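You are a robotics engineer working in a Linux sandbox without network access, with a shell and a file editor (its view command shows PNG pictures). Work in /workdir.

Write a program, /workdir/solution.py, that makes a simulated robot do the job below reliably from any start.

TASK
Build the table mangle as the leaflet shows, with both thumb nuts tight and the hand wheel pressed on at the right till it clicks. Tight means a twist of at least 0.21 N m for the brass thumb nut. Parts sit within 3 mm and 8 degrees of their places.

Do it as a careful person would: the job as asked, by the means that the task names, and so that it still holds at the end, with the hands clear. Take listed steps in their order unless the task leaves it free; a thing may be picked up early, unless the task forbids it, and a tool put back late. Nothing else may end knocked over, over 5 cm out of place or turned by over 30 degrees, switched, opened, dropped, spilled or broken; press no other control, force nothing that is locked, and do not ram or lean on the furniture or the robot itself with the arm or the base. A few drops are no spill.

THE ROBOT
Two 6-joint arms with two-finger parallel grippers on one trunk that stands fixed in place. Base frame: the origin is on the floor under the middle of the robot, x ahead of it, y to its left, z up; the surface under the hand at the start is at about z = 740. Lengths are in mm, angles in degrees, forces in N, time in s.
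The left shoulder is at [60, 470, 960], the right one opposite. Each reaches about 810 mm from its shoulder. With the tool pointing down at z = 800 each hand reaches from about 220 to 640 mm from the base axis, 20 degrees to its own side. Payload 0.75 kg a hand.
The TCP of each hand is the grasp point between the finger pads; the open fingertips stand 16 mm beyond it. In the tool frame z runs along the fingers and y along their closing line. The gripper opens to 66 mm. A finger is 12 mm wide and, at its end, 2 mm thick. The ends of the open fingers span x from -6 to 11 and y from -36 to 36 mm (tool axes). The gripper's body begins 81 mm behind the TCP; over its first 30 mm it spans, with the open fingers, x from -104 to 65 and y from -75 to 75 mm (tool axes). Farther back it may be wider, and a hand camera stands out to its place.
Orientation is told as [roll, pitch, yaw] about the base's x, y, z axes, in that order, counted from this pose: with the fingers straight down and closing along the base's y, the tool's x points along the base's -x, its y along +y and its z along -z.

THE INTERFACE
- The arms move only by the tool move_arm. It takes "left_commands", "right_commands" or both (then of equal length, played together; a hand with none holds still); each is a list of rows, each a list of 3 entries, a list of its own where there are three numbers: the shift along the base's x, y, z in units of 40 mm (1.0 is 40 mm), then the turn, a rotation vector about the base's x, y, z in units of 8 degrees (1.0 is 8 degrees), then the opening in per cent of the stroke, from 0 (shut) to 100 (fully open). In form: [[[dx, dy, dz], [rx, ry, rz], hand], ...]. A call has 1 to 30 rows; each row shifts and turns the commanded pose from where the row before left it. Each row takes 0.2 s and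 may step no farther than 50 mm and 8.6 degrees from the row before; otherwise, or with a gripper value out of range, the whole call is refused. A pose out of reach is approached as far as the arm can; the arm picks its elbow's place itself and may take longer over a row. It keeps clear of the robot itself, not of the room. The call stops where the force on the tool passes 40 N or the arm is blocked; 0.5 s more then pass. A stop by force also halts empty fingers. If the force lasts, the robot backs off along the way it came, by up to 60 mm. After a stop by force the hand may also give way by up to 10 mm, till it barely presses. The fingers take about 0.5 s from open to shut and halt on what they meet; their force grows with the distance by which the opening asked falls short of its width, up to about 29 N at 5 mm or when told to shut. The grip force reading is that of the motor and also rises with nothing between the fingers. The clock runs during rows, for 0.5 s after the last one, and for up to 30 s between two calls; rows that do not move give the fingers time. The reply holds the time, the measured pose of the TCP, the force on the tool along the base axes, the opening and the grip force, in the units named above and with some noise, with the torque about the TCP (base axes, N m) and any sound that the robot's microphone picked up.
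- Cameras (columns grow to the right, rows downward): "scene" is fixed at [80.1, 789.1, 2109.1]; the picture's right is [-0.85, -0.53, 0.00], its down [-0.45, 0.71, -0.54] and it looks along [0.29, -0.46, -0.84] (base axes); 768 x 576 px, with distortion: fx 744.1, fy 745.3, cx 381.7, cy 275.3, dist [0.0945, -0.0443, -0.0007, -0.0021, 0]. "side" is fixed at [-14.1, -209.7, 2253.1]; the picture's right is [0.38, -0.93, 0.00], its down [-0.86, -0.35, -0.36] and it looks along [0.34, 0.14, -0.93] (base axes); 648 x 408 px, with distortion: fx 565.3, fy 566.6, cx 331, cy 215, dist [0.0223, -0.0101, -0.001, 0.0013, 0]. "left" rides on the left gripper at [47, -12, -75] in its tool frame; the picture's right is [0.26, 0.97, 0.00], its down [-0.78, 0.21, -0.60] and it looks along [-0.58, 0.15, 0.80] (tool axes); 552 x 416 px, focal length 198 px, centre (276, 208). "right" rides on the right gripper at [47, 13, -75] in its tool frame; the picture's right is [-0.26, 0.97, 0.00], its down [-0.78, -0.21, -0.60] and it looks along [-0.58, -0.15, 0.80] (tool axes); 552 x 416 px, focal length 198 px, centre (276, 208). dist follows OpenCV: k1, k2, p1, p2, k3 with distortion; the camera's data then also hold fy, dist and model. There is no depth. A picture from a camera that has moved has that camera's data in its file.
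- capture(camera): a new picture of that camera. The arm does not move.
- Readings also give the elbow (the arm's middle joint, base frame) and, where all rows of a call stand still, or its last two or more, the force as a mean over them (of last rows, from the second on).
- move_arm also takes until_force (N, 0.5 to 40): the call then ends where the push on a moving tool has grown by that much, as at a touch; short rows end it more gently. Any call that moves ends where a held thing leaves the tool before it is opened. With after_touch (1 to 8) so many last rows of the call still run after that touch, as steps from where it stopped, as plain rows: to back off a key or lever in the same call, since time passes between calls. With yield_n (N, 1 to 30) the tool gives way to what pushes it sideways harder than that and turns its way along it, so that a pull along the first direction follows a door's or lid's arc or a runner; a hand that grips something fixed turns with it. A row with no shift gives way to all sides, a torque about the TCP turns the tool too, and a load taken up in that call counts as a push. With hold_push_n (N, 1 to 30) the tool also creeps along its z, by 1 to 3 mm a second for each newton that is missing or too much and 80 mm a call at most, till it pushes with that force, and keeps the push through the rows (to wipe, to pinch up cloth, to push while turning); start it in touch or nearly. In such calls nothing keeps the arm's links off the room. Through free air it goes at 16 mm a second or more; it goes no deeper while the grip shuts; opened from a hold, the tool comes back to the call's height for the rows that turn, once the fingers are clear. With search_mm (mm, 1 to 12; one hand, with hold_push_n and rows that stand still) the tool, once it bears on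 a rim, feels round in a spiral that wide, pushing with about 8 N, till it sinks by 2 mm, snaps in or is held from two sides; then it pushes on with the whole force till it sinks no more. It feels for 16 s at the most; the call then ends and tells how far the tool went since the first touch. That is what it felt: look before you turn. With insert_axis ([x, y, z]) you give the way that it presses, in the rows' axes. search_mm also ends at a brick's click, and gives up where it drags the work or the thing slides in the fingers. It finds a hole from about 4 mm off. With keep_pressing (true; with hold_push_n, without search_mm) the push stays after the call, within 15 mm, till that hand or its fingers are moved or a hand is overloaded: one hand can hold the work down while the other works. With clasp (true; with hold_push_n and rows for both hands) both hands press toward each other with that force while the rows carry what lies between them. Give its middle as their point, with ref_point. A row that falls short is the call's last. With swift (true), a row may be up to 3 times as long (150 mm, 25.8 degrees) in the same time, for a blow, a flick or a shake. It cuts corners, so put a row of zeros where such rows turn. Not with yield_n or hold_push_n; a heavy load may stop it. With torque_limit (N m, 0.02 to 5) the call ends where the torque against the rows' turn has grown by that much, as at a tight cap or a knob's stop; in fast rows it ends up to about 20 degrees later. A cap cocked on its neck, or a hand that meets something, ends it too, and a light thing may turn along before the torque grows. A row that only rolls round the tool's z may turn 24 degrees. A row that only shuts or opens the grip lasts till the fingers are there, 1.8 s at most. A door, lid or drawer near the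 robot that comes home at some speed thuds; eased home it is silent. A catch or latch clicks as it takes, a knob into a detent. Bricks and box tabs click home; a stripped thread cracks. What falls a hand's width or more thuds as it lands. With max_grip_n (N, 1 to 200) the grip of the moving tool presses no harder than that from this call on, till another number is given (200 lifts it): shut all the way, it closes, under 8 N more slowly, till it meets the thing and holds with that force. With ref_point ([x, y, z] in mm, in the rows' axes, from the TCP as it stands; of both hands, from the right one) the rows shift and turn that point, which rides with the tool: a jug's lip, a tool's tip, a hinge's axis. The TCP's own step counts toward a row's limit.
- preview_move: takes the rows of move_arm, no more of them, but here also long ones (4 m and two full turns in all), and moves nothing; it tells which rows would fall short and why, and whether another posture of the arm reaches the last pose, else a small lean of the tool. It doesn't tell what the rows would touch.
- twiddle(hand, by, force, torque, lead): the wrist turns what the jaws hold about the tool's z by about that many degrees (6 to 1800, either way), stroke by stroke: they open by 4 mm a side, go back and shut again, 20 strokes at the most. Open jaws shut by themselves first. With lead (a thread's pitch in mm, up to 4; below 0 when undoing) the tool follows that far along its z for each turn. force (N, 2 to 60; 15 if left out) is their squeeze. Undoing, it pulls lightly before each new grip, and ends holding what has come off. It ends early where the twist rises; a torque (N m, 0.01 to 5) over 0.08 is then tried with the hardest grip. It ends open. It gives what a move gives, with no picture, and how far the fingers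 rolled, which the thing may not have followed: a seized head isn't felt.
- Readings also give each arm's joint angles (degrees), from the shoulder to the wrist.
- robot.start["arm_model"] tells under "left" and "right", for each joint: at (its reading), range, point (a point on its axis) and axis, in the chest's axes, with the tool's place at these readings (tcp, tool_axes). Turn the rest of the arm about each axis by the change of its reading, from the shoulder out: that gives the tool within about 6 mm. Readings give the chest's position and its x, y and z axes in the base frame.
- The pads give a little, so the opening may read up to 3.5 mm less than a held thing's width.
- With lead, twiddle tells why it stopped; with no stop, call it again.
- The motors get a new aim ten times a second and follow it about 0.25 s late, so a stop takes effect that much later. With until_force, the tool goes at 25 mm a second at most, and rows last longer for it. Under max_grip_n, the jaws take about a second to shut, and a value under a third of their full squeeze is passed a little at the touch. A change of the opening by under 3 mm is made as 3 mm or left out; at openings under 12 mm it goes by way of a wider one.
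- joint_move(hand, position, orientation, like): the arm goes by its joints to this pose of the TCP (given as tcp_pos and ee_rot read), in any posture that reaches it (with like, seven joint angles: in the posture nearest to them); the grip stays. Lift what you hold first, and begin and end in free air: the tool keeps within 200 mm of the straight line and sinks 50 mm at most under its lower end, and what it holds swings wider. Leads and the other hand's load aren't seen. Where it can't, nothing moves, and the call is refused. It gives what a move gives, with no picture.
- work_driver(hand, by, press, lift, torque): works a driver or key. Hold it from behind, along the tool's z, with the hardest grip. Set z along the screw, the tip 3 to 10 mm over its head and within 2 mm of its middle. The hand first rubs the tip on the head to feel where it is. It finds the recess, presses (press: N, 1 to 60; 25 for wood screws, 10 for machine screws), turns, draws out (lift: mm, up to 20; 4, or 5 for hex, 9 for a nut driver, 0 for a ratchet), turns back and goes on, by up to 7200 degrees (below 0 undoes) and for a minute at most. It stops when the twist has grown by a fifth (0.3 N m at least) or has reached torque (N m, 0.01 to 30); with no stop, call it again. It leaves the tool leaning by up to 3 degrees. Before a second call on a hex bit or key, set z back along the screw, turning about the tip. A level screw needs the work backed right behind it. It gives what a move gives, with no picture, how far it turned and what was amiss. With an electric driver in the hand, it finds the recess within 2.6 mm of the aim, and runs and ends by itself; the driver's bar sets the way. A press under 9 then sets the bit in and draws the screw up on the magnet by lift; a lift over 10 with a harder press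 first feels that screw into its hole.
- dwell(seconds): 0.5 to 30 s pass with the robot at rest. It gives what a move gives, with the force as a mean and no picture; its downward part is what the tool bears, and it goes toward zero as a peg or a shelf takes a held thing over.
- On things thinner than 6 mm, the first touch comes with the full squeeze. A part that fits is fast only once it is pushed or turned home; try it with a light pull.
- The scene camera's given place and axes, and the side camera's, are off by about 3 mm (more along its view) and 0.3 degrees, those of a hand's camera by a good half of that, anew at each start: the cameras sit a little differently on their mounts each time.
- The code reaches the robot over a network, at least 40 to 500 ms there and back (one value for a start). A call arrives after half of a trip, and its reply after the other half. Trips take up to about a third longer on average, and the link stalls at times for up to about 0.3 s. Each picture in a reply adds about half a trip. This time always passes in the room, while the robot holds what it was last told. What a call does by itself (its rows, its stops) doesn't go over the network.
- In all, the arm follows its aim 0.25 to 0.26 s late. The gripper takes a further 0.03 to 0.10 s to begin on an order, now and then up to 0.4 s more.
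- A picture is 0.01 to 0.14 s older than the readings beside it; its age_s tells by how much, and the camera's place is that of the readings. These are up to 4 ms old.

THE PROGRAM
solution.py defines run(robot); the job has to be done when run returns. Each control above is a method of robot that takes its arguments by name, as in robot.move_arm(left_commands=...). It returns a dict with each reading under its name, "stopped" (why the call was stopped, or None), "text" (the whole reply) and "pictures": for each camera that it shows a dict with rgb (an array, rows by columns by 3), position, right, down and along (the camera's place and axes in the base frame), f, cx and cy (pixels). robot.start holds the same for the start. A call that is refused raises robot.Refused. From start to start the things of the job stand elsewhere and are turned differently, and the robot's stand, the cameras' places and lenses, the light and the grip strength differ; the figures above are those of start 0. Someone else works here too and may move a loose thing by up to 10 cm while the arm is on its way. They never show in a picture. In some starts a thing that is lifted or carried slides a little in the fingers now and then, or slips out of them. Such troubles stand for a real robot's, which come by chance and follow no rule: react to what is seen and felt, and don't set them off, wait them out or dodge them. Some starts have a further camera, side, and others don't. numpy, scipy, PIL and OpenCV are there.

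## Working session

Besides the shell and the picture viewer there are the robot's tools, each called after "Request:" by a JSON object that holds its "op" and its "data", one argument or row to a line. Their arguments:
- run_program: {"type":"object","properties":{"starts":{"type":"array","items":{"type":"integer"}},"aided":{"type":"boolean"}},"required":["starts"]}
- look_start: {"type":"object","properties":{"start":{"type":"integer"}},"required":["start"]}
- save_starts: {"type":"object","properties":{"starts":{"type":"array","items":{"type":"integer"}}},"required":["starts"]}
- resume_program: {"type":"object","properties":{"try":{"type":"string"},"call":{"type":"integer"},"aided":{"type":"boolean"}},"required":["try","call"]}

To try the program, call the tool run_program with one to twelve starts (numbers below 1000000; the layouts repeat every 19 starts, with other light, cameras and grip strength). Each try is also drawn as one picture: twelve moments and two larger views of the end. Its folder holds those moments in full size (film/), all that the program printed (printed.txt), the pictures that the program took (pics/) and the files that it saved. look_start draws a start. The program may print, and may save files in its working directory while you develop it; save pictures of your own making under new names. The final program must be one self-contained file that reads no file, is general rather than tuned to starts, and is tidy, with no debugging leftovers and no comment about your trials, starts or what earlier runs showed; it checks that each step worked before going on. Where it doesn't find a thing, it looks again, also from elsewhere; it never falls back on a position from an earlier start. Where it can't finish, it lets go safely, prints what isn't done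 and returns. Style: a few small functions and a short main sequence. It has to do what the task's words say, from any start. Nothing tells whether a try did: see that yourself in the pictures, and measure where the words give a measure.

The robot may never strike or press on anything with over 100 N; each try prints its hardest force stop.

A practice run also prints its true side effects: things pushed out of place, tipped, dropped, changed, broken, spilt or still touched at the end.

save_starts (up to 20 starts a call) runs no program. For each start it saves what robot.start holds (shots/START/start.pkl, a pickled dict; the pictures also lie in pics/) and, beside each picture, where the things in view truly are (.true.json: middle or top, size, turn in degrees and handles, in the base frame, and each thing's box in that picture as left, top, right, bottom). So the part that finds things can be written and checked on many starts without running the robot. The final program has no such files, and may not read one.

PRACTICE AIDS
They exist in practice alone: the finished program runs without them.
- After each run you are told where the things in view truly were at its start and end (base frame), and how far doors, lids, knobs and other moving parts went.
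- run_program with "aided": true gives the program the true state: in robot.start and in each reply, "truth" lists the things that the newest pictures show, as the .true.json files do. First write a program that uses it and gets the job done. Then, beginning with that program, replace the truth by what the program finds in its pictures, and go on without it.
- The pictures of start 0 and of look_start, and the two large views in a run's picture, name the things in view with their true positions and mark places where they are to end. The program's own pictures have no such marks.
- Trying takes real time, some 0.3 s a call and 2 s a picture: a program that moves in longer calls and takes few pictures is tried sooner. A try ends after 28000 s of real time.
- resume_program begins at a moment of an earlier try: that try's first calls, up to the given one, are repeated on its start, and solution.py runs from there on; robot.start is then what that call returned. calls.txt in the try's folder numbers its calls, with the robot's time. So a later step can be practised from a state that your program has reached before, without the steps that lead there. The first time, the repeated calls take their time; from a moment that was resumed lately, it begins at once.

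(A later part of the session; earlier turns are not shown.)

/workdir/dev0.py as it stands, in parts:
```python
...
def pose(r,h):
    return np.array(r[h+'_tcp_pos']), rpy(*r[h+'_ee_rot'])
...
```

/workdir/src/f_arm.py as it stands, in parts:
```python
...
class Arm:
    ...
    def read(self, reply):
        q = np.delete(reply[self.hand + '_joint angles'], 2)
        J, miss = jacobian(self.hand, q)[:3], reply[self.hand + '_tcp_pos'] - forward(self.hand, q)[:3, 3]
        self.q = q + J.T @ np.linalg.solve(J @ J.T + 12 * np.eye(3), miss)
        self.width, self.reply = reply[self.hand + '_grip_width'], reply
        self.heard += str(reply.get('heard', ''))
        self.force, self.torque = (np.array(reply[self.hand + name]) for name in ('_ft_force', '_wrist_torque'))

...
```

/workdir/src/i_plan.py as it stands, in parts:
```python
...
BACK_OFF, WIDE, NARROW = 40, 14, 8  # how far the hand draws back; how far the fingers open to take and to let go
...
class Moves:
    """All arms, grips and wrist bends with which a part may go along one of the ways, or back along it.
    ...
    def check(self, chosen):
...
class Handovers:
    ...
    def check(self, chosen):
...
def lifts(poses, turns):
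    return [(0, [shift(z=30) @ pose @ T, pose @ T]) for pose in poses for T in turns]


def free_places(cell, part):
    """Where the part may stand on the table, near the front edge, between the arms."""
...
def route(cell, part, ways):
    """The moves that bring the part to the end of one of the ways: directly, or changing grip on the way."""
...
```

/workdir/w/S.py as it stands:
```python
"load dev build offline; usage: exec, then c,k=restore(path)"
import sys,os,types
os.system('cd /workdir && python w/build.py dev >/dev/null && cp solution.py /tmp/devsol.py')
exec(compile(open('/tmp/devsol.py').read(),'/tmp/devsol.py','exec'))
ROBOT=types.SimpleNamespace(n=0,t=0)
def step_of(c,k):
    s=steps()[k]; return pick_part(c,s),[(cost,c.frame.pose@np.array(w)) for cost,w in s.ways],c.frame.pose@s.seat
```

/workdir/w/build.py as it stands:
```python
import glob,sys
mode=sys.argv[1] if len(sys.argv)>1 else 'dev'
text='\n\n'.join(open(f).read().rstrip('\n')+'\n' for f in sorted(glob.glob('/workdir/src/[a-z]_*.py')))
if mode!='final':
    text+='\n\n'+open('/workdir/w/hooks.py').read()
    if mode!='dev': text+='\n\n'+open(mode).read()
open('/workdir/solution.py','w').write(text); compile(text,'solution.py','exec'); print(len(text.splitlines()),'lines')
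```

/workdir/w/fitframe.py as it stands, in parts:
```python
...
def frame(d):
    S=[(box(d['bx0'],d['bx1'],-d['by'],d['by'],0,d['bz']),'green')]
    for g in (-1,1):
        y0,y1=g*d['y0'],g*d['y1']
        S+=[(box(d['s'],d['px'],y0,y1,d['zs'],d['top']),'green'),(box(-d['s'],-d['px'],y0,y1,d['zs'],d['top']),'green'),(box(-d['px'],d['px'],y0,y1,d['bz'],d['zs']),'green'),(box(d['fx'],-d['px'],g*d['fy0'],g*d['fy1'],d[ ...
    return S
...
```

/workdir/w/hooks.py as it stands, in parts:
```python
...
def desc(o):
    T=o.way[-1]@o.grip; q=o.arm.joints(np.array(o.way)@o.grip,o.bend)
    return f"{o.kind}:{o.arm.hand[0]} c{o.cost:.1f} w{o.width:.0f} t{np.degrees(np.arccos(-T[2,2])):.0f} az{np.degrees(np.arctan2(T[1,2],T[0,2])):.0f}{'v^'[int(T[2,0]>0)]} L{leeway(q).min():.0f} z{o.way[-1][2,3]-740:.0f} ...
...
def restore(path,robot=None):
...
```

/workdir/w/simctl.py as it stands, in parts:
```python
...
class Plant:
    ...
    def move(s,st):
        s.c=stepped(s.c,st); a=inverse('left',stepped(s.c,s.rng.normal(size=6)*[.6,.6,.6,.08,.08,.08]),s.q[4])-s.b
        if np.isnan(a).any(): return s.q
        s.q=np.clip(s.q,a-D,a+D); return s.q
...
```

```bash
cd /workdir && cat src/e_vision.py
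```

```text
# ---------------------------------------------------------------- seeing

# Colours beside the table's: centre and spread of log(R/G), log(B/G) and log(G).
COLOURS = {'green': ((-0.52, -0.16, -1.0), (0.22, 0.2, 1.0)),
           'red': ((1.1, -0.13, -1.7), (0.5, 0.35, 1.5)),
           'wood': ((0.37, -0.46, -1.1), (0.19, 0.24, 1.3)),
           'brass': ((0.36, -1.22, -0.8), (0.38, 0.4, 1.3)),
           'black': ((-0.02, 0.1, -1.8), (0.15, 0.18, 0.75)),
           'grey': ((-0.05, 0.13, -0.9), (0.1, 0.09, 0.55)),
           'tin': ((0.0, 0.14, -0.6), (0.14, 0.08, 0.8))}


def sample(image, pixels):
    """Interpolated values at an array of pixel rows."""
    return cv2.remap(image, pixels.astype(np.float32), None, cv2.INTER_LINEAR, borderMode=cv2.BORDER_REPLICATE)


class Camera:
    """A hand camera at a pose of the tool, with the fingers before it."""

    def __init__(self, arm, tool):
        self.focal, self.centre, self.in_tool, self.width = arm.focal, arm.centre, arm.camera_in_tool(), arm.width
        self.pose = tool @ self.in_tool

    def tool(self):
        return self.pose @ inv(self.in_tool)

    def eye(self):
        return self.pose[:3, 3]

    def pixels(self, points):
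        local = carry(inv(self.pose), points)
        return self.focal * local[..., :2] / np.maximum(local[..., 2:], 1e-3) + self.centre

    def rays(self, pixels):
        """Rays of unit depth through the pixels."""
        return np.c_[(pixels - self.centre) / self.focal, np.ones(len(pixels))] @ self.pose[:3, :3].T

    def shows(self, points, others=()):
        """Which points lie in the picture, hidden neither by the hand nor by other bodies."""
        pixels = self.pixels(points)
        seen = (pixels > 4).all(1) & (pixels < 2 * self.centre - [5, 28]).all(1)
        for body in [Body(FINGER, T) for T in finger_poses(self.tool(), self.width)] + list(others):
            i = np.flatnonzero(seen)
            rays, to = points[i] - self.eye(), body.middle() - self.eye()
            i = i[norm(np.cross(unit(rays), to), axis=1) < body.shape.radius]
            if len(i):
                seen[i] = body.cast(self.eye(), points[i] - self.eye())[0] > 0.995
        return seen


def camera_pose(picture):
    T = shift(*picture['position'])
    T[:3, :3] = Rotation.from_matrix(np.transpose([picture[k] for k in ('right', 'down', 'along')])).as_matrix()
    return T


class View(Camera):
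    """A picture of a hand camera."""

    def __init__(self, arm, picture):
        super().__init__(arm, arm.tool())
        self.hand, self.q, self.rgb = arm.hand, arm.q, np.float32(picture['rgb'])
        self.as_read = inv(forward(self.hand, self.q)) @ camera_pose(picture)
        self.pose = arm.drift @ self.pose_with(arm.errors)
        self.tones, self.shares = None, {}

    def pose_with(self, errors):
        """The camera's pose, given the arm's errors: those of the joints, the camera's mount and the base."""
        return shift(*errors[12:]) @ forward(self.hand, self.q + errors[:6]) @ self.as_read @ pose_of(errors[6:12])

    def balance(self, table, usual):
        """Takes the table's colour in this picture as the measure for all colours."""
        spots = carry(table, np.array(list(itertools.product(range(-220, 160, 8), range(-450, 450, 8), [0]))))
        logs = np.log(cv2.GaussianBlur(self.rgb, (0, 0), 0.6) + 6)
        tones = np.dstack([logs[..., 0] - logs[..., 1], logs[..., 2] - logs[..., 1], logs[..., 1]])
        found = sample(tones, np.vstack([self.pixels(spots[self.shows(spots)]), self.centre])[None])[0]
        found = found[found[:, 2] > np.percentile(found[:, 2], 90) - 0.4]
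        level = np.median(found, axis=0) if len(found) > 100 else np.zeros(3)
        if usual is not None:
            level = np.r_[usual[:2], level[2] if abs(level - usual)[:2].max() < 0.05 and len(found) > 100 else usual[2]]
        self.tones = np.float32(tones - level)
        return level

    def share(self, colour):
        """How much each pixel looks like the colour, from 0 to 1."""
        if colour not in self.shares:
            centre, spread = np.float32(COLOURS[colour])
            self.shares[colour] = 1 / (1 + (((self.tones - centre) / spread) ** 2).sum(2) ** 3 / 8)
        return self.shares[colour]


def outline(view, body, others, reach):
    """Edge samples that the view should show: model points, pixels, outward normals, inner colours."""
    shape, eye = body.shape, view.eye()
    sight = carry(inv(body.pose), eye[None]) - shape.points
    a, b = (sight * shape.face_a).sum(1) > 0, (sight * shape.face_b).sum(1) > 0
    i = np.flatnonzero((a != b) | (a & b & shape.sharp))
    points = carry(body.pose, shape.points[i])
    depth = (points - eye) @ view.pose[:3, 2]
    keep = (depth > 20) & (body.cast(eye, points - eye)[0] > 1 - 0.4 / norm(points - eye, axis=1))
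    i, points, depth = i[keep], points[keep], depth[keep, None]
    pixels = view.pixels(points)
    normals = unit(view.pixels(points + shape.along[i] @ body.pose[:3, :3].T * 0.1) - pixels)[:, ::-1] * [1, -1]
    (t1, c1, n1), (t2, c2, n2) = (body.cast(eye, view.rays(pixels + s * normals)) for s in (1.2, -1.2))
    jump = abs(np.minimum(t1, 999) - np.minimum(t2, 999)) > 0.07 * depth[:, 0]
    keep = (c1 != c2) | jump | ((c1 != '') & ((n1 * n2).sum(1) < 0.85)) | (shape.edge_colour[i] == 'hole')
    normals[t1 < t2] *= -1
    inner = np.where(c1 == c2, '', np.where(t1 < t2, c1, c2))
    for s in (-min(reach, 3) - 1, 0, 2):
        keep[keep] = view.shows((eye + depth * view.rays(pixels + s * normals))[keep], others)
    i = i[keep]
    out, rim = unit(shape.face_a[i] + shape.face_b[i]), unit(np.cross(shape.along[i], sight[i]))
    out = np.where((a != b)[i, None], rim * np.sign((rim * out).sum(1, keepdims=True)), out)
    points = shape.cores[i] + shape.rounding[i] * out
    return points, view.pixels(carry(body.pose, points)), normals[keep], inner[keep]


def find_edges(view, pixels, normals, inner, reach):
    """Distance along each normal to the edge in the picture, and whether there is one.

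    Far-reaching searches go by the colour inside, near ones by any change."""
    steps = np.arange(-reach - 1, reach + 1.01, 0.5)
    lines = pixels[:, None] + steps[:, None] * normals[:, None]
    profile = sample(view.rgb, lines)
    strength = norm(profile[:, 2:] - profile[:, :-2], axis=2) / np.sqrt(4 * profile.mean((1, 2)) + 1)[:, None]
    if reach > 3:
        strength[inner == ''] = 0
        for colour in set(inner) & set(COLOURS):
            share = sample(view.share(colour), lines[inner == colour])
            strength[inner == colour] = 4 * (share[:, :-2] - share[:, 2:])
    steps = steps[1:-1]
    best = np.clip((strength * np.exp(-0.5 * (steps / reach) ** 2)).argmax(1), 1, len(steps) - 2)
    a, b, c = (strength[np.arange(len(best)), best + k] for k in (-1, 0, 1))
    offset = steps[best] + 0.25 * np.clip((a - c) / np.minimum(a - 2 * b + c, -1e-6), -2, 2)
    return offset, (b >= a) & (b >= c) & (b > 0.4)


class Fit:
    """Moves a body so that its edges meet those in the views.

    doubt tells how far it may be off in shift and turn, along the axes of the pose pivot."""

    def __init__(self, body, views, others, doubt, pivot, reaches=(3, 2, 2), step=np.zeros(6)):
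        self.pivot, self.step = pivot, step
        self.body = Body(body.shape, pivot @ pose_of(step) @ inv(pivot) @ body.pose)
        self.prior = self.weight = np.diag(1 / np.maximum(doubt, 1e-3) ** 2)
        self.expected, self.score = 0, 0
        for reach in reaches:
            matches = [m for m in (self.match(view, others, reach) for view in views) if m]
            for _ in range(3):
                self.improve(matches, reach)
                self.body.pose = self.pivot @ pose_of(self.step) @ inv(self.pivot) @ body.pose
            self.expected = sum(m[4] for m in matches)
            self.met = sum((abs(self.misses(*m[:4])) < 1).sum() for m in matches)
            self.score = self.met / (self.expected + 10)
        self.pose = self.body.pose

    def match(self, view, others, reach):
        points, pixels, normals, inner = outline(view, self.body, others, reach)
        if len(points) > 5:
            offset, found = find_edges(view, pixels, normals, inner, reach)
            return view, points[found], normals[found], (pixels + offset[:, None] * normals)[found], len(points)

    def misses(self, view, points, normals, targets):
        return ((targets - view.pixels(carry(self.body.pose, points))) * normals).sum(1)

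    def improve(self, matches, reach):
        """One robust Gauss-Newton step."""
        self.weight, pull = self.prior.copy(), -self.prior @ self.step
        for view, points, normals, targets, count in matches:
            miss, world = self.misses(view, points, normals, targets), carry(self.body.pose, points)
            local = carry(inv(view.pose), world)
            slope = np.c_[normals, -(normals * local[:, :2]).sum(1) / local[:, 2]] * view.focal / local[:, 2:]
            slope = slope @ view.pose[:3, :3].T @ self.pivot[:3, :3]
            J = np.c_[slope, np.radians(np.cross(carry(inv(self.pivot), world) - self.step[:3], slope))]
            w = 1 / (1 + (miss / (0.3 * reach)) ** 2) / (0.3 * reach) ** 2 / max(1, count / 40)
            self.weight += J.T @ (J * w[:, None])
            pull += J.T @ (miss * w)
        self.step = self.step + np.linalg.solve(self.weight, pull)


def best_fit(body, views, others, doubt, pivot):
    """Like Fit, but begun from the most promising of many trial steps."""
    random, starts = np.random.default_rng(0), [np.zeros(6)]
    outlines = [(view, *outline(view, body, others, 3)) for view in views]
    outlines = [(view, *(a[::len(a) // 120 + 1] for a in arrays)) for view, *arrays in outlines if len(arrays[0]) > 5]

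    def merit(steps):
        poses, total = pivot @ pose_of(steps) @ inv(pivot) @ body.pose, -0.004 * ((steps / doubt) ** 2).sum(1)
        for view, points, _, normals, inner in outlines:
            within, beyond = (view.pixels(carry(poses, points)) + s * normals for s in (-1.8, 1.8))
            fit = np.tanh(norm(np.sqrt(sample(view.rgb, within)) - np.sqrt(sample(view.rgb, beyond)), axis=2) / 2)
            for colour in set(inner) & set(COLOURS):
                a, b = (sample(view.share(colour), pixels[:, inner == colour]) for pixels in (within, beyond))
                fit[:, inner == colour] += 0.7 * (a - b) + 0.3 * a
            total += fit.mean(1) / len(outlines)
        return total

    steps = random.normal(size=(1500, 6)) * doubt
    steps = steps[np.argsort(-merit(steps))[:25]]
    for scale in (0.25, 0.1):
        trials = steps[:, None] + random.normal(size=(len(steps), 40, 6)) * doubt * scale
        merits = merit(trials.reshape(-1, 6)).reshape(len(steps), -1)
        steps = trials[np.arange(len(steps)), merits.argmax(1)][np.argsort(-merits.max(1))]
    for step in steps:
        if len(starts) < 4 and all(norm((step - start) / doubt) > 0.8 for start in starts[1:]):
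            starts.append(step)
    fits = [Fit(body, views, others, doubt, pivot, (3, 3, 2, 2), step) for step in starts]
    return max(fits, key=lambda fit: fit.score + 0.5 * merit(fit.step[None])[0])


def evidence(body, view, others):
    """How many more of the body's edges and colours the view shows than chance would."""
    _, pixels, normals, inner = outline(view, body, others, 2)
    if not len(pixels):
        return 0
    offset, found = find_edges(view, pixels, normals, inner, 2)
    shares = [sample(view.share(colour), (pixels - 1.2 * normals)[None, inner == colour])
              for colour in set(inner) & set(COLOURS)]
    return (found & (abs(offset) < 1.3)).sum() - 0.35 * len(pixels) + sum((share - 0.5).sum() for share in shares)


def plan_view(shape, rest):
    """Points on top of the resting shape that have its main colour, and points around it."""
    body, corners = Body(shape, rest), carry(rest, shape.corners)
    low, high = corners.min(0), corners.max(0)
    spacing, margin = np.prod((high - low)[:2]) ** 0.5 / 8, 0.3 * high[2] + 2
    axes = [np.arange(a - margin - spacing, b + margin + 2 * spacing, spacing) for a, b in zip(low[:2], high[:2])]
    grid = np.array(list(itertools.product(*[a - a.mean() + m for a, m in zip(axes, (low + high) / 2)], [0])))
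    eye = np.array([0, 0, 1e5])
    depth, colour, _ = body.cast(eye, grid - eye)
    distance = norm(grid[:, None] - grid[colour != ''], axis=2).min(1)
    inside = colour == shape.colours[0]
    ring = grid[(distance > margin + spacing / 2) & (distance <= margin + 1.5 * spacing)]
    return eye + depth[inside, None] * (grid[inside] - eye), ring + [0, 0, high[2] / 2]


def spot(view, shape, rest, area, others):
    """Poses on the table at which the resting shape would cover its colour best, with that measure."""
    share, (inside, ring) = view.share(shape.colours[0]), plan_view(shape, rest)
    anchor = inside[norm(inside - inside.mean(0), axis=1).argmin()]
    places = area(max(3, shape.radius / 14)) + [0, 0, anchor[2]]
    places = places[sample(share, view.pixels(places)) > 0.4]
    places = places[view.shows(places, others)]
    for body in others:
        places = places[body.shape.gap(carry(inv(body.pose), places), 10) > 6]
    if not len(places):
        return []
    turns = turn(Z, np.arange(0, 360, 15 if shape.radius < 70 else 7.5)) @ shift(*-anchor)
    scores = np.array([sample(share, view.pixels(places[:, None] + carry(T, inside))).mean(1)
                       - sample(share, view.pixels(places[:, None] + carry(T, ring))).mean(1) for T in turns])
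    found = []
    while len(found) < 3 and scores.max() > 0.25:
        k, i = np.unravel_index(scores.argmax(), scores.shape)
        found.append((scores[k, i], shift(*places[i]) @ turns[k] @ rest))
        scores[:, norm(places - places[i], axis=1) < shape.radius] = 0
    return found
```

```bash
cd /workdir && ls runs | tail -8; ls runs/042_start27; grep -E "\] (turn|stroke|stop)" runs/042_start27/printed.txt | sed -e 's/  */ /g' | cut -c1-140 | awk 'NR<6 || NR>22'
```

```text
040_start20
041_start20
042_start22
042_start27
042_start28
042_start29
042_start32
042_start36
calls.txt
film.png
printed.txt
sheet_0.jpg
sheet_1.jpg
sheet_10.jpg
sheet_11.jpg
sheet_2.jpg
sheet_3.jpg
sheet_4.jpg
sheet_5.jpg
sheet_6.jpg
sheet_7.jpg
sheet_8.jpg
sheet_9.jpg
snap_0.pkl
snap_1.pkl
snap_10.pkl
snap_11.pkl
snap_2.pkl
snap_3.pkl
snap_4.pkl
snap_5.pkl
snap_6.pkl
snap_7.pkl
snap_8.pkl
snap_9.pkl
solution.py
[657 728s] stroke right -1 22 84.0
[667 747s] turn 0.23 [-0.6 0.5 0.8] [ 1.3 -0.9 0.8] 0.08 [-6.5 -6.9 -0.2] 27.1
[669 758s] turn 0.47 [-0.7 -0.7 -0.2] [ 0.4 -0.8 -0.2] 0.14 [-2.2 -3.1 1.2] 26.8
[671 769s] turn 0.7 [-0.4 0. -0.4] [ 1. -0.8 0.3] 0.09 [-5.8 -7.2 0.6] 26.4
[673 780s] turn 0.93 [-0.1 -0. -1. ] [ 0.8 -0.8 -1.1] 0.07 [-5.9 -6.5 1.6] 26.4
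[709 976s] turn 5.13 [ 0.4 0.8 -0.6] [ 1.2 -0.6 -0.6] 0.1 [-2.5 -4.6 0.1] 26.4
[711 987s] turn 5.37 [0.4 0.6 0.7] [ 1.1 -0.8 1. ] 0.09 [-4. -4.5 0.4] 26.4
[713 998s] turn 5.6 [-0.4 0.1 -0.1] [ 1. -0.9 -0.1] 0.09 [-4.1 -6. 0.6] 26.8
[715 1008s] turn 5.83 [ 0. -0.1 -0.3] [ 0.9 -0.9 0.2] 0.08 [-6.7 -6.7 1.6] 27.1
[717 1018s] stop the right arm was stopped in row 14 (right hand): the torque grew by the amount asked; the commanded pose is now the measur
[717 1018s] turn 5.97 [ 0.5 -0.1 -1. ] [-1.2 4.9 -0.2] -0.15 [-7.2 -7.2 2.1] 26.4
[720 1024s] turn 6.0 [-0.5 -0.5 0.4] [-6.6 8.5 0.3] 0.16 [ 4.7 3.6 -2.2] 26.6
[722 1028s] stop the right arm was stopped in row 8 (right hand): the torque grew by the amount asked; the commanded pose is now the measure
[722 1028s] turn 6.06 [-0.4 -0.1 -0. ] [-4.6 9.3 -0.5] -0.26 [ 2.1 3.2 -0.6] 26.4
[725 1033s] turn 6.09 [ 0.1 0.1 -0.6] [-6.7 8. -0.5] 0.19 [ 6. 3.3 -2. ] 26.8
[727 1038s] stop the right arm was stopped in row 9 (right hand): the torque grew by the amount asked; the commanded pose is now the measure
[727 1038s] turn 6.16 [-0.5 -0.4 -0.2] [-4.2 8.7 -0.6] -0.27 [-1.8 -0.7 -1.8] 26.4
[730 1042s] turn 6.19 [-0. 0.1 -1.1] [-6.4 8.9 -1. ] 0.22 [ 7. 5.1 -2.1] 26.8
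[732 1047s] stop the right arm was stopped in row 9 (right hand): the torque grew by the amount asked; the commanded pose is now the measure
[732 1047s] turn 6.26 [-0.1 -0.4 -0. ] [-4.1 8.5 -0.3] -0.2 [-0.4 1.2 -0.9] 26.4
[735 1052s] turn 6.29 [-0.7 0.6 -0.7] [-6.8 8.2 -0.3] 0.19 [ 5.7 3.8 -3.2] 26.8
[737 1056s] stop the right arm was stopped in row 9 (right hand): the torque grew by the amount asked; the commanded pose is now the measure
[737 1056s] turn 6.36 [-0.7 0.2 -0. ] [-4. 8.6 -0.8] -0.16 [ 1.3 2.7 -2. ] 26.4
[740 1061s] turn 6.39 [ 0.6 0.4 -0.7] [-6.2 9.5 -0.4] 0.21 [ 5. 1.9 -0.2] 26.8
[742 1066s] stop the right arm was stopped in row 9 (right hand): the torque grew by the amount asked; the commanded pose is now the measure
[742 1066s] turn 6.46 [-0.7 0.2 -0.2] [-4.3 7.7 -0.4] -0.14 [ 3.9 4.1 -2. ] 26.4
[745 1071s] turn 6.49 [-0.4 1.1 -1. ] [-6.4 9.1 -0.2] 0.26 [ 4.5 3. -2.7] 26.8
[747 1076s] stop the right arm was stopped in row 9 (right hand): the torque grew by the amount asked; the commanded pose is now the measure
[747 1076s] turn 6.56 [-0.4 0.6 0.2] [-4.2 7.6 -1. ] -0.1 [ 2.8 3.3 -1. ] 26.4
[750 1081s] turn 6.59 [-0.5 0.4 -0.8] [-6.5 8.7 -1. ] 0.2 [ 4.5 2.4 -1.5] 26.8
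[752 1086s] stop the right arm was stopped in row 9 (right hand): the torque grew by the amount asked; the commanded pose is now the measure
[752 1086s] turn 6.66 [ 1. -0.2 -0.7] [-3.9 8.4 -0.1] -0.2 [ 0. 1.8 -0.6] 26.4
[755 1090s] turn 6.69 [ 0.2 -0.4 -0.7] [-6.3 8.9 -0. ] 0.24 [ 4.8 2.8 -0.4] 27.1
[757 1095s] stop the right arm was stopped in row 9 (right hand): the torque grew by the amount asked; the commanded pose is now the measure
[757 1095s] turn 6.76 [-0.7 -0.6 0.2] [-4. 7.9 -0.2] -0.13 [ 5. 5. -2.1] 26.4
[760 1100s] turn 6.79 [ 0.6 0.5 -1. ] [-6.5 8.8 -0.5] 0.28 [ 5.7 3.4 -1.9] 27.1
[762 1105s] stop the right arm was stopped in row 10 (right hand): the torque grew by the amount asked; the commanded pose is now the measur
[762 1105s] turn 6.86 [ 0.1 -0.1 -0.8] [-3.6 8.2 -0.8] -0.11 [ 4.4 4.9 -2.9] 26.4
[765 1110s] turn 6.89 [ 0.7 0. -0.4] [-6.3 9. -0.6] 0.23 [ 6.6 3.8 -1.9] 27.1
[767 1113s] stop the right arm was stopped in row 2 (right hand): the torque grew by the amount asked; the commanded pose is now the measure
[767 1113s] turn 6.89 [-1.1 0.4 -0.2] [-8.4 9. -0.7] -0.2 [-4. -1.1 -1.5] 26.6
[770 1116s] turn 6.92 [ 1.8 -1. -1. ] [-6.6 8.1 -0.7] 0.27 [ 4.4 3.1 -2.3] 27.1
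[772 1119s] stop the right arm was stopped in row 4 (right hand): the torque grew by the amount asked; the commanded pose is now the measure
[772 1119s] turn 6.92 [ 0.1 -0.9 0.2] [-8.3 8.7 0.2] -0.16 [-4.3 -3.1 -0.9] 26.8
[775 1123s] turn 6.96 [ 0.8 -0.3 0.6] [-6.4 8.5 0.8] 0.26 [ 5. 3.1 -2.7] 27.1
[777 1128s] stop the right arm was stopped in row 10 (right hand): the torque grew by the amount asked; the commanded pose is now the measur
[777 1128s] turn 7.02 [-0.5 1.3 -0.2] [-3.5 8.6 -0. ] -0.24 [ 1. 0.4 -1.9] 26.4
[780 1132s] turn 7.06 [-0.7 -0.1 0.1] [-6.5 8.4 -0.5] 0.27 [ 6.5 3.8 -2.1] 27.1
[782 1136s] stop the right arm was stopped in row 4 (right hand): the torque grew by the amount asked; the commanded pose is now the measure
[782 1136s] turn 7.07 [-0.2 1.1 -0.1] [-7.9 10.4 -0. ] -0.19 [-5. -2.5 -1. ] 26.8
[785 1139s] turn 7.1 [ 0.6 -1.1 0.2] [-6.7 8.2 -0.1] 0.28 [ 5. 2.9 -1.5] 27.1
[787 1144s] stop the right arm was stopped in row 10 (right hand): the torque grew by the amount asked; the commanded pose is now the measur
[787 1144s] turn 7.17 [-0.7 0.6 0.5] [-3.5 8.2 0.2] -0.13 [ 7.9 6.8 -2.3] 26.4
[790 1149s] turn 7.2 [-0. -0.2 -0.1] [-6.6 8.7 0.2] 0.25 [ 4.7 2.2 -2.7] 27.1
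[792 1152s] stop the right arm was stopped in row 4 (right hand): the torque grew by the amount asked; the commanded pose is now the measure
[792 1152s] turn 7.2 [ 0.6 -0.2 -0.4] [-8.1 10. 0. ] -0.18 [-5.4 -2.7 0.6] 26.6
[795 1156s] turn 7.23 [ 1.2 -0.8 -1.4] [-6.4 8.8 -1.2] 0.26 [ 7.1 3.8 -2.5] 27.1
[797 1159s] stop the right arm was stopped in row 4 (right hand): the torque grew by the amount asked; the commanded pose is now the measure
[797 1159s] turn 7.24 [-0.1 -0.5 -0.2] [-8.1 8.4 -0.5] -0.17 [-3.6 -0.8 -2.1] 26.6
[800 1163s] turn 7.28 [ 1.3 -0.7 -1. ] [-6.3 9. -0.6] 0.29 [ 7.1 4. -0.2] 27.1
[862 1232s] stroke left 1 30 4.000000000000042
```

```bash
cd /workdir && cat > /tmp/a.py <<'EOF'
exec(open('/workdir/w/S.py').read())
import time
for run,k in (('042_start28',10),('042_start32',10),('042_start22',1),('042_start27',10),('042_start36',10)):
    c,k=restore(f'/workdir/runs/{run}/snap_{k}.pkl')
    part,ways,seat=step_of(c,k)
    print(run,'frame',c.frame.pose[:3,3],'errs',c.arms['right'].errors)
    for p in c.parts:
        if p.name==part.name and not p.seated:
            t=time.time()
            try: txt=' | '.join(desc(m) for m in route(c,p,ways))
            except Trouble as e: txt='---'
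            print('  ',p is part,p.pose[:3,3],txt,round(time.time()-t,1))
    W=[(cost,np.array(w)@T) for cost,w in ways for T in part.turns]
    grips=part.grips,part.widths,part.costs,np.full(len(part.grips),1.5)
    put=Moves('put',c,part,grips,W,NARROW); put.check(np.argsort(put.cost)[:3000])
    ok=np.flatnonzero(put.checked&np.isfinite(put.cost)); print('   puts',len(put.cost),len(ok),sorted({desc(put.move(i)).split(' az')[0].split(' w')[1] for i in ok[:400]}))
    take=Moves('take',c,part,grips,lifts([part.pose],part.turns),WIDE); i=np.flatnonzero(np.isin(take.hold,put.hold[ok])); print('   takes w same hold',len(i))
    print('   places',len(free_places(c,part)))
EOF
python /tmp/a.py
```

```text
042_start28 frame [586.9  99.  740.1] errs [ 0.5  0.  -0.3 -0.8  0.7  0.   1.8  1.4  2.7 -0.2  0.2  0.1 -0.4 -1.6 -0.7]
   False [ 530.3 -196.5  737.4] --- 13.5
   True [ 530.7 -196.5  737.5] --- 17.7
   puts 2836 1184 ['27 t42', '27 t48', '27 t54', '27 t60', '27 t66', '27 t72', '27 t78', '27 t84', '27 t90', '27 t96']
   takes w same hold 1734
   places 14
042_start32 frame [593.9  98.  740. ] errs [ 0.9  0.   0.  -2.8 -1.1 -1.3  1.3  0.4 -0.1 -0.1  0.1  0.1 -0.2  0.1  0. ]
   True [ 506.7 -180.8  737.7] --- 17.1
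   False [ 506.8 -180.8  737.7] --- 17.4
   puts 2692 1136 ['27 t42', '27 t48', '27 t54', '27 t60', '27 t66', '27 t72', '27 t78', '27 t84', '27 t90', '27 t96']
   takes w same hold 1794
   places 14
042_start22 frame [587.3 104.  739.8] errs [ 0.1 -0.   0.1  1.  -0.9 -3.   0.4  1.   0.7 -0.1  0.1  0.1 -0.1 -1.   0.2]
   False [427.6 162.9 739.3] --- 10.2
   True [427.2 162.6 739.4] --- 9.3
   puts 3072 2504 ['25 t48', '25 t54', '25 t60', '25 t66', '25 t72', '25 t78', '25 t84', '25 t90']
   takes w same hold 302
   places 60
042_start27 frame [583.8 100.6 740.3] errs [-0.6 -0.2  0.1  2.2  1.8  0.7  0.5  1.3 -0.6 -0.   0.1  0.1  0.3 -1.4 -0.2]
   False [ 600.5 -125.3  741.5] take:r c1.1 w27 t48 az5v L13 z2 | put:r c1.9 w27 t48 az40v L17 z182 5.3
   True [ 504.8 -163.   738.4] take:r c1.6 w27 t54 az5v L24 z-2 | put:r c2.0 w27 t54 az60v L18 z182 6.5
   puts 2918 1216 ['27 t42', '27 t48', '27 t54', '27 t60', '27 t66', '27 t72', '27 t78', '27 t84', '27 t90', '27 t96']
   takes w same hold 1834
   places 14
042_start36 frame [588.9  89.6 740.3] errs [-0.9 -0.2  0.4  0.1  2.3  0.6  0.3  0.5  0.7 -0.   0.   0.   0.1 -2.1 -0.1]
   False [ 622.6 -171.2  739.7] take:r c1.5 w27 t42 az4^ L15 z-0 | put:r c1.5 w27 t42 az29^ L4 z182 4.3
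   True [ 507.1 -328.2  740.2] take:r c1.2 w27 t42 az-28^ L29 z0 | put:r c1.5 w27 t42 az29^ L4 z182 6.3
   puts 2768 1172 ['27 t48', '27 t54', '27 t60', '27 t66', '27 t72', '27 t78', '27 t84', '27 t90', '27 t96']
   takes w same hold 2440
   places 14
```

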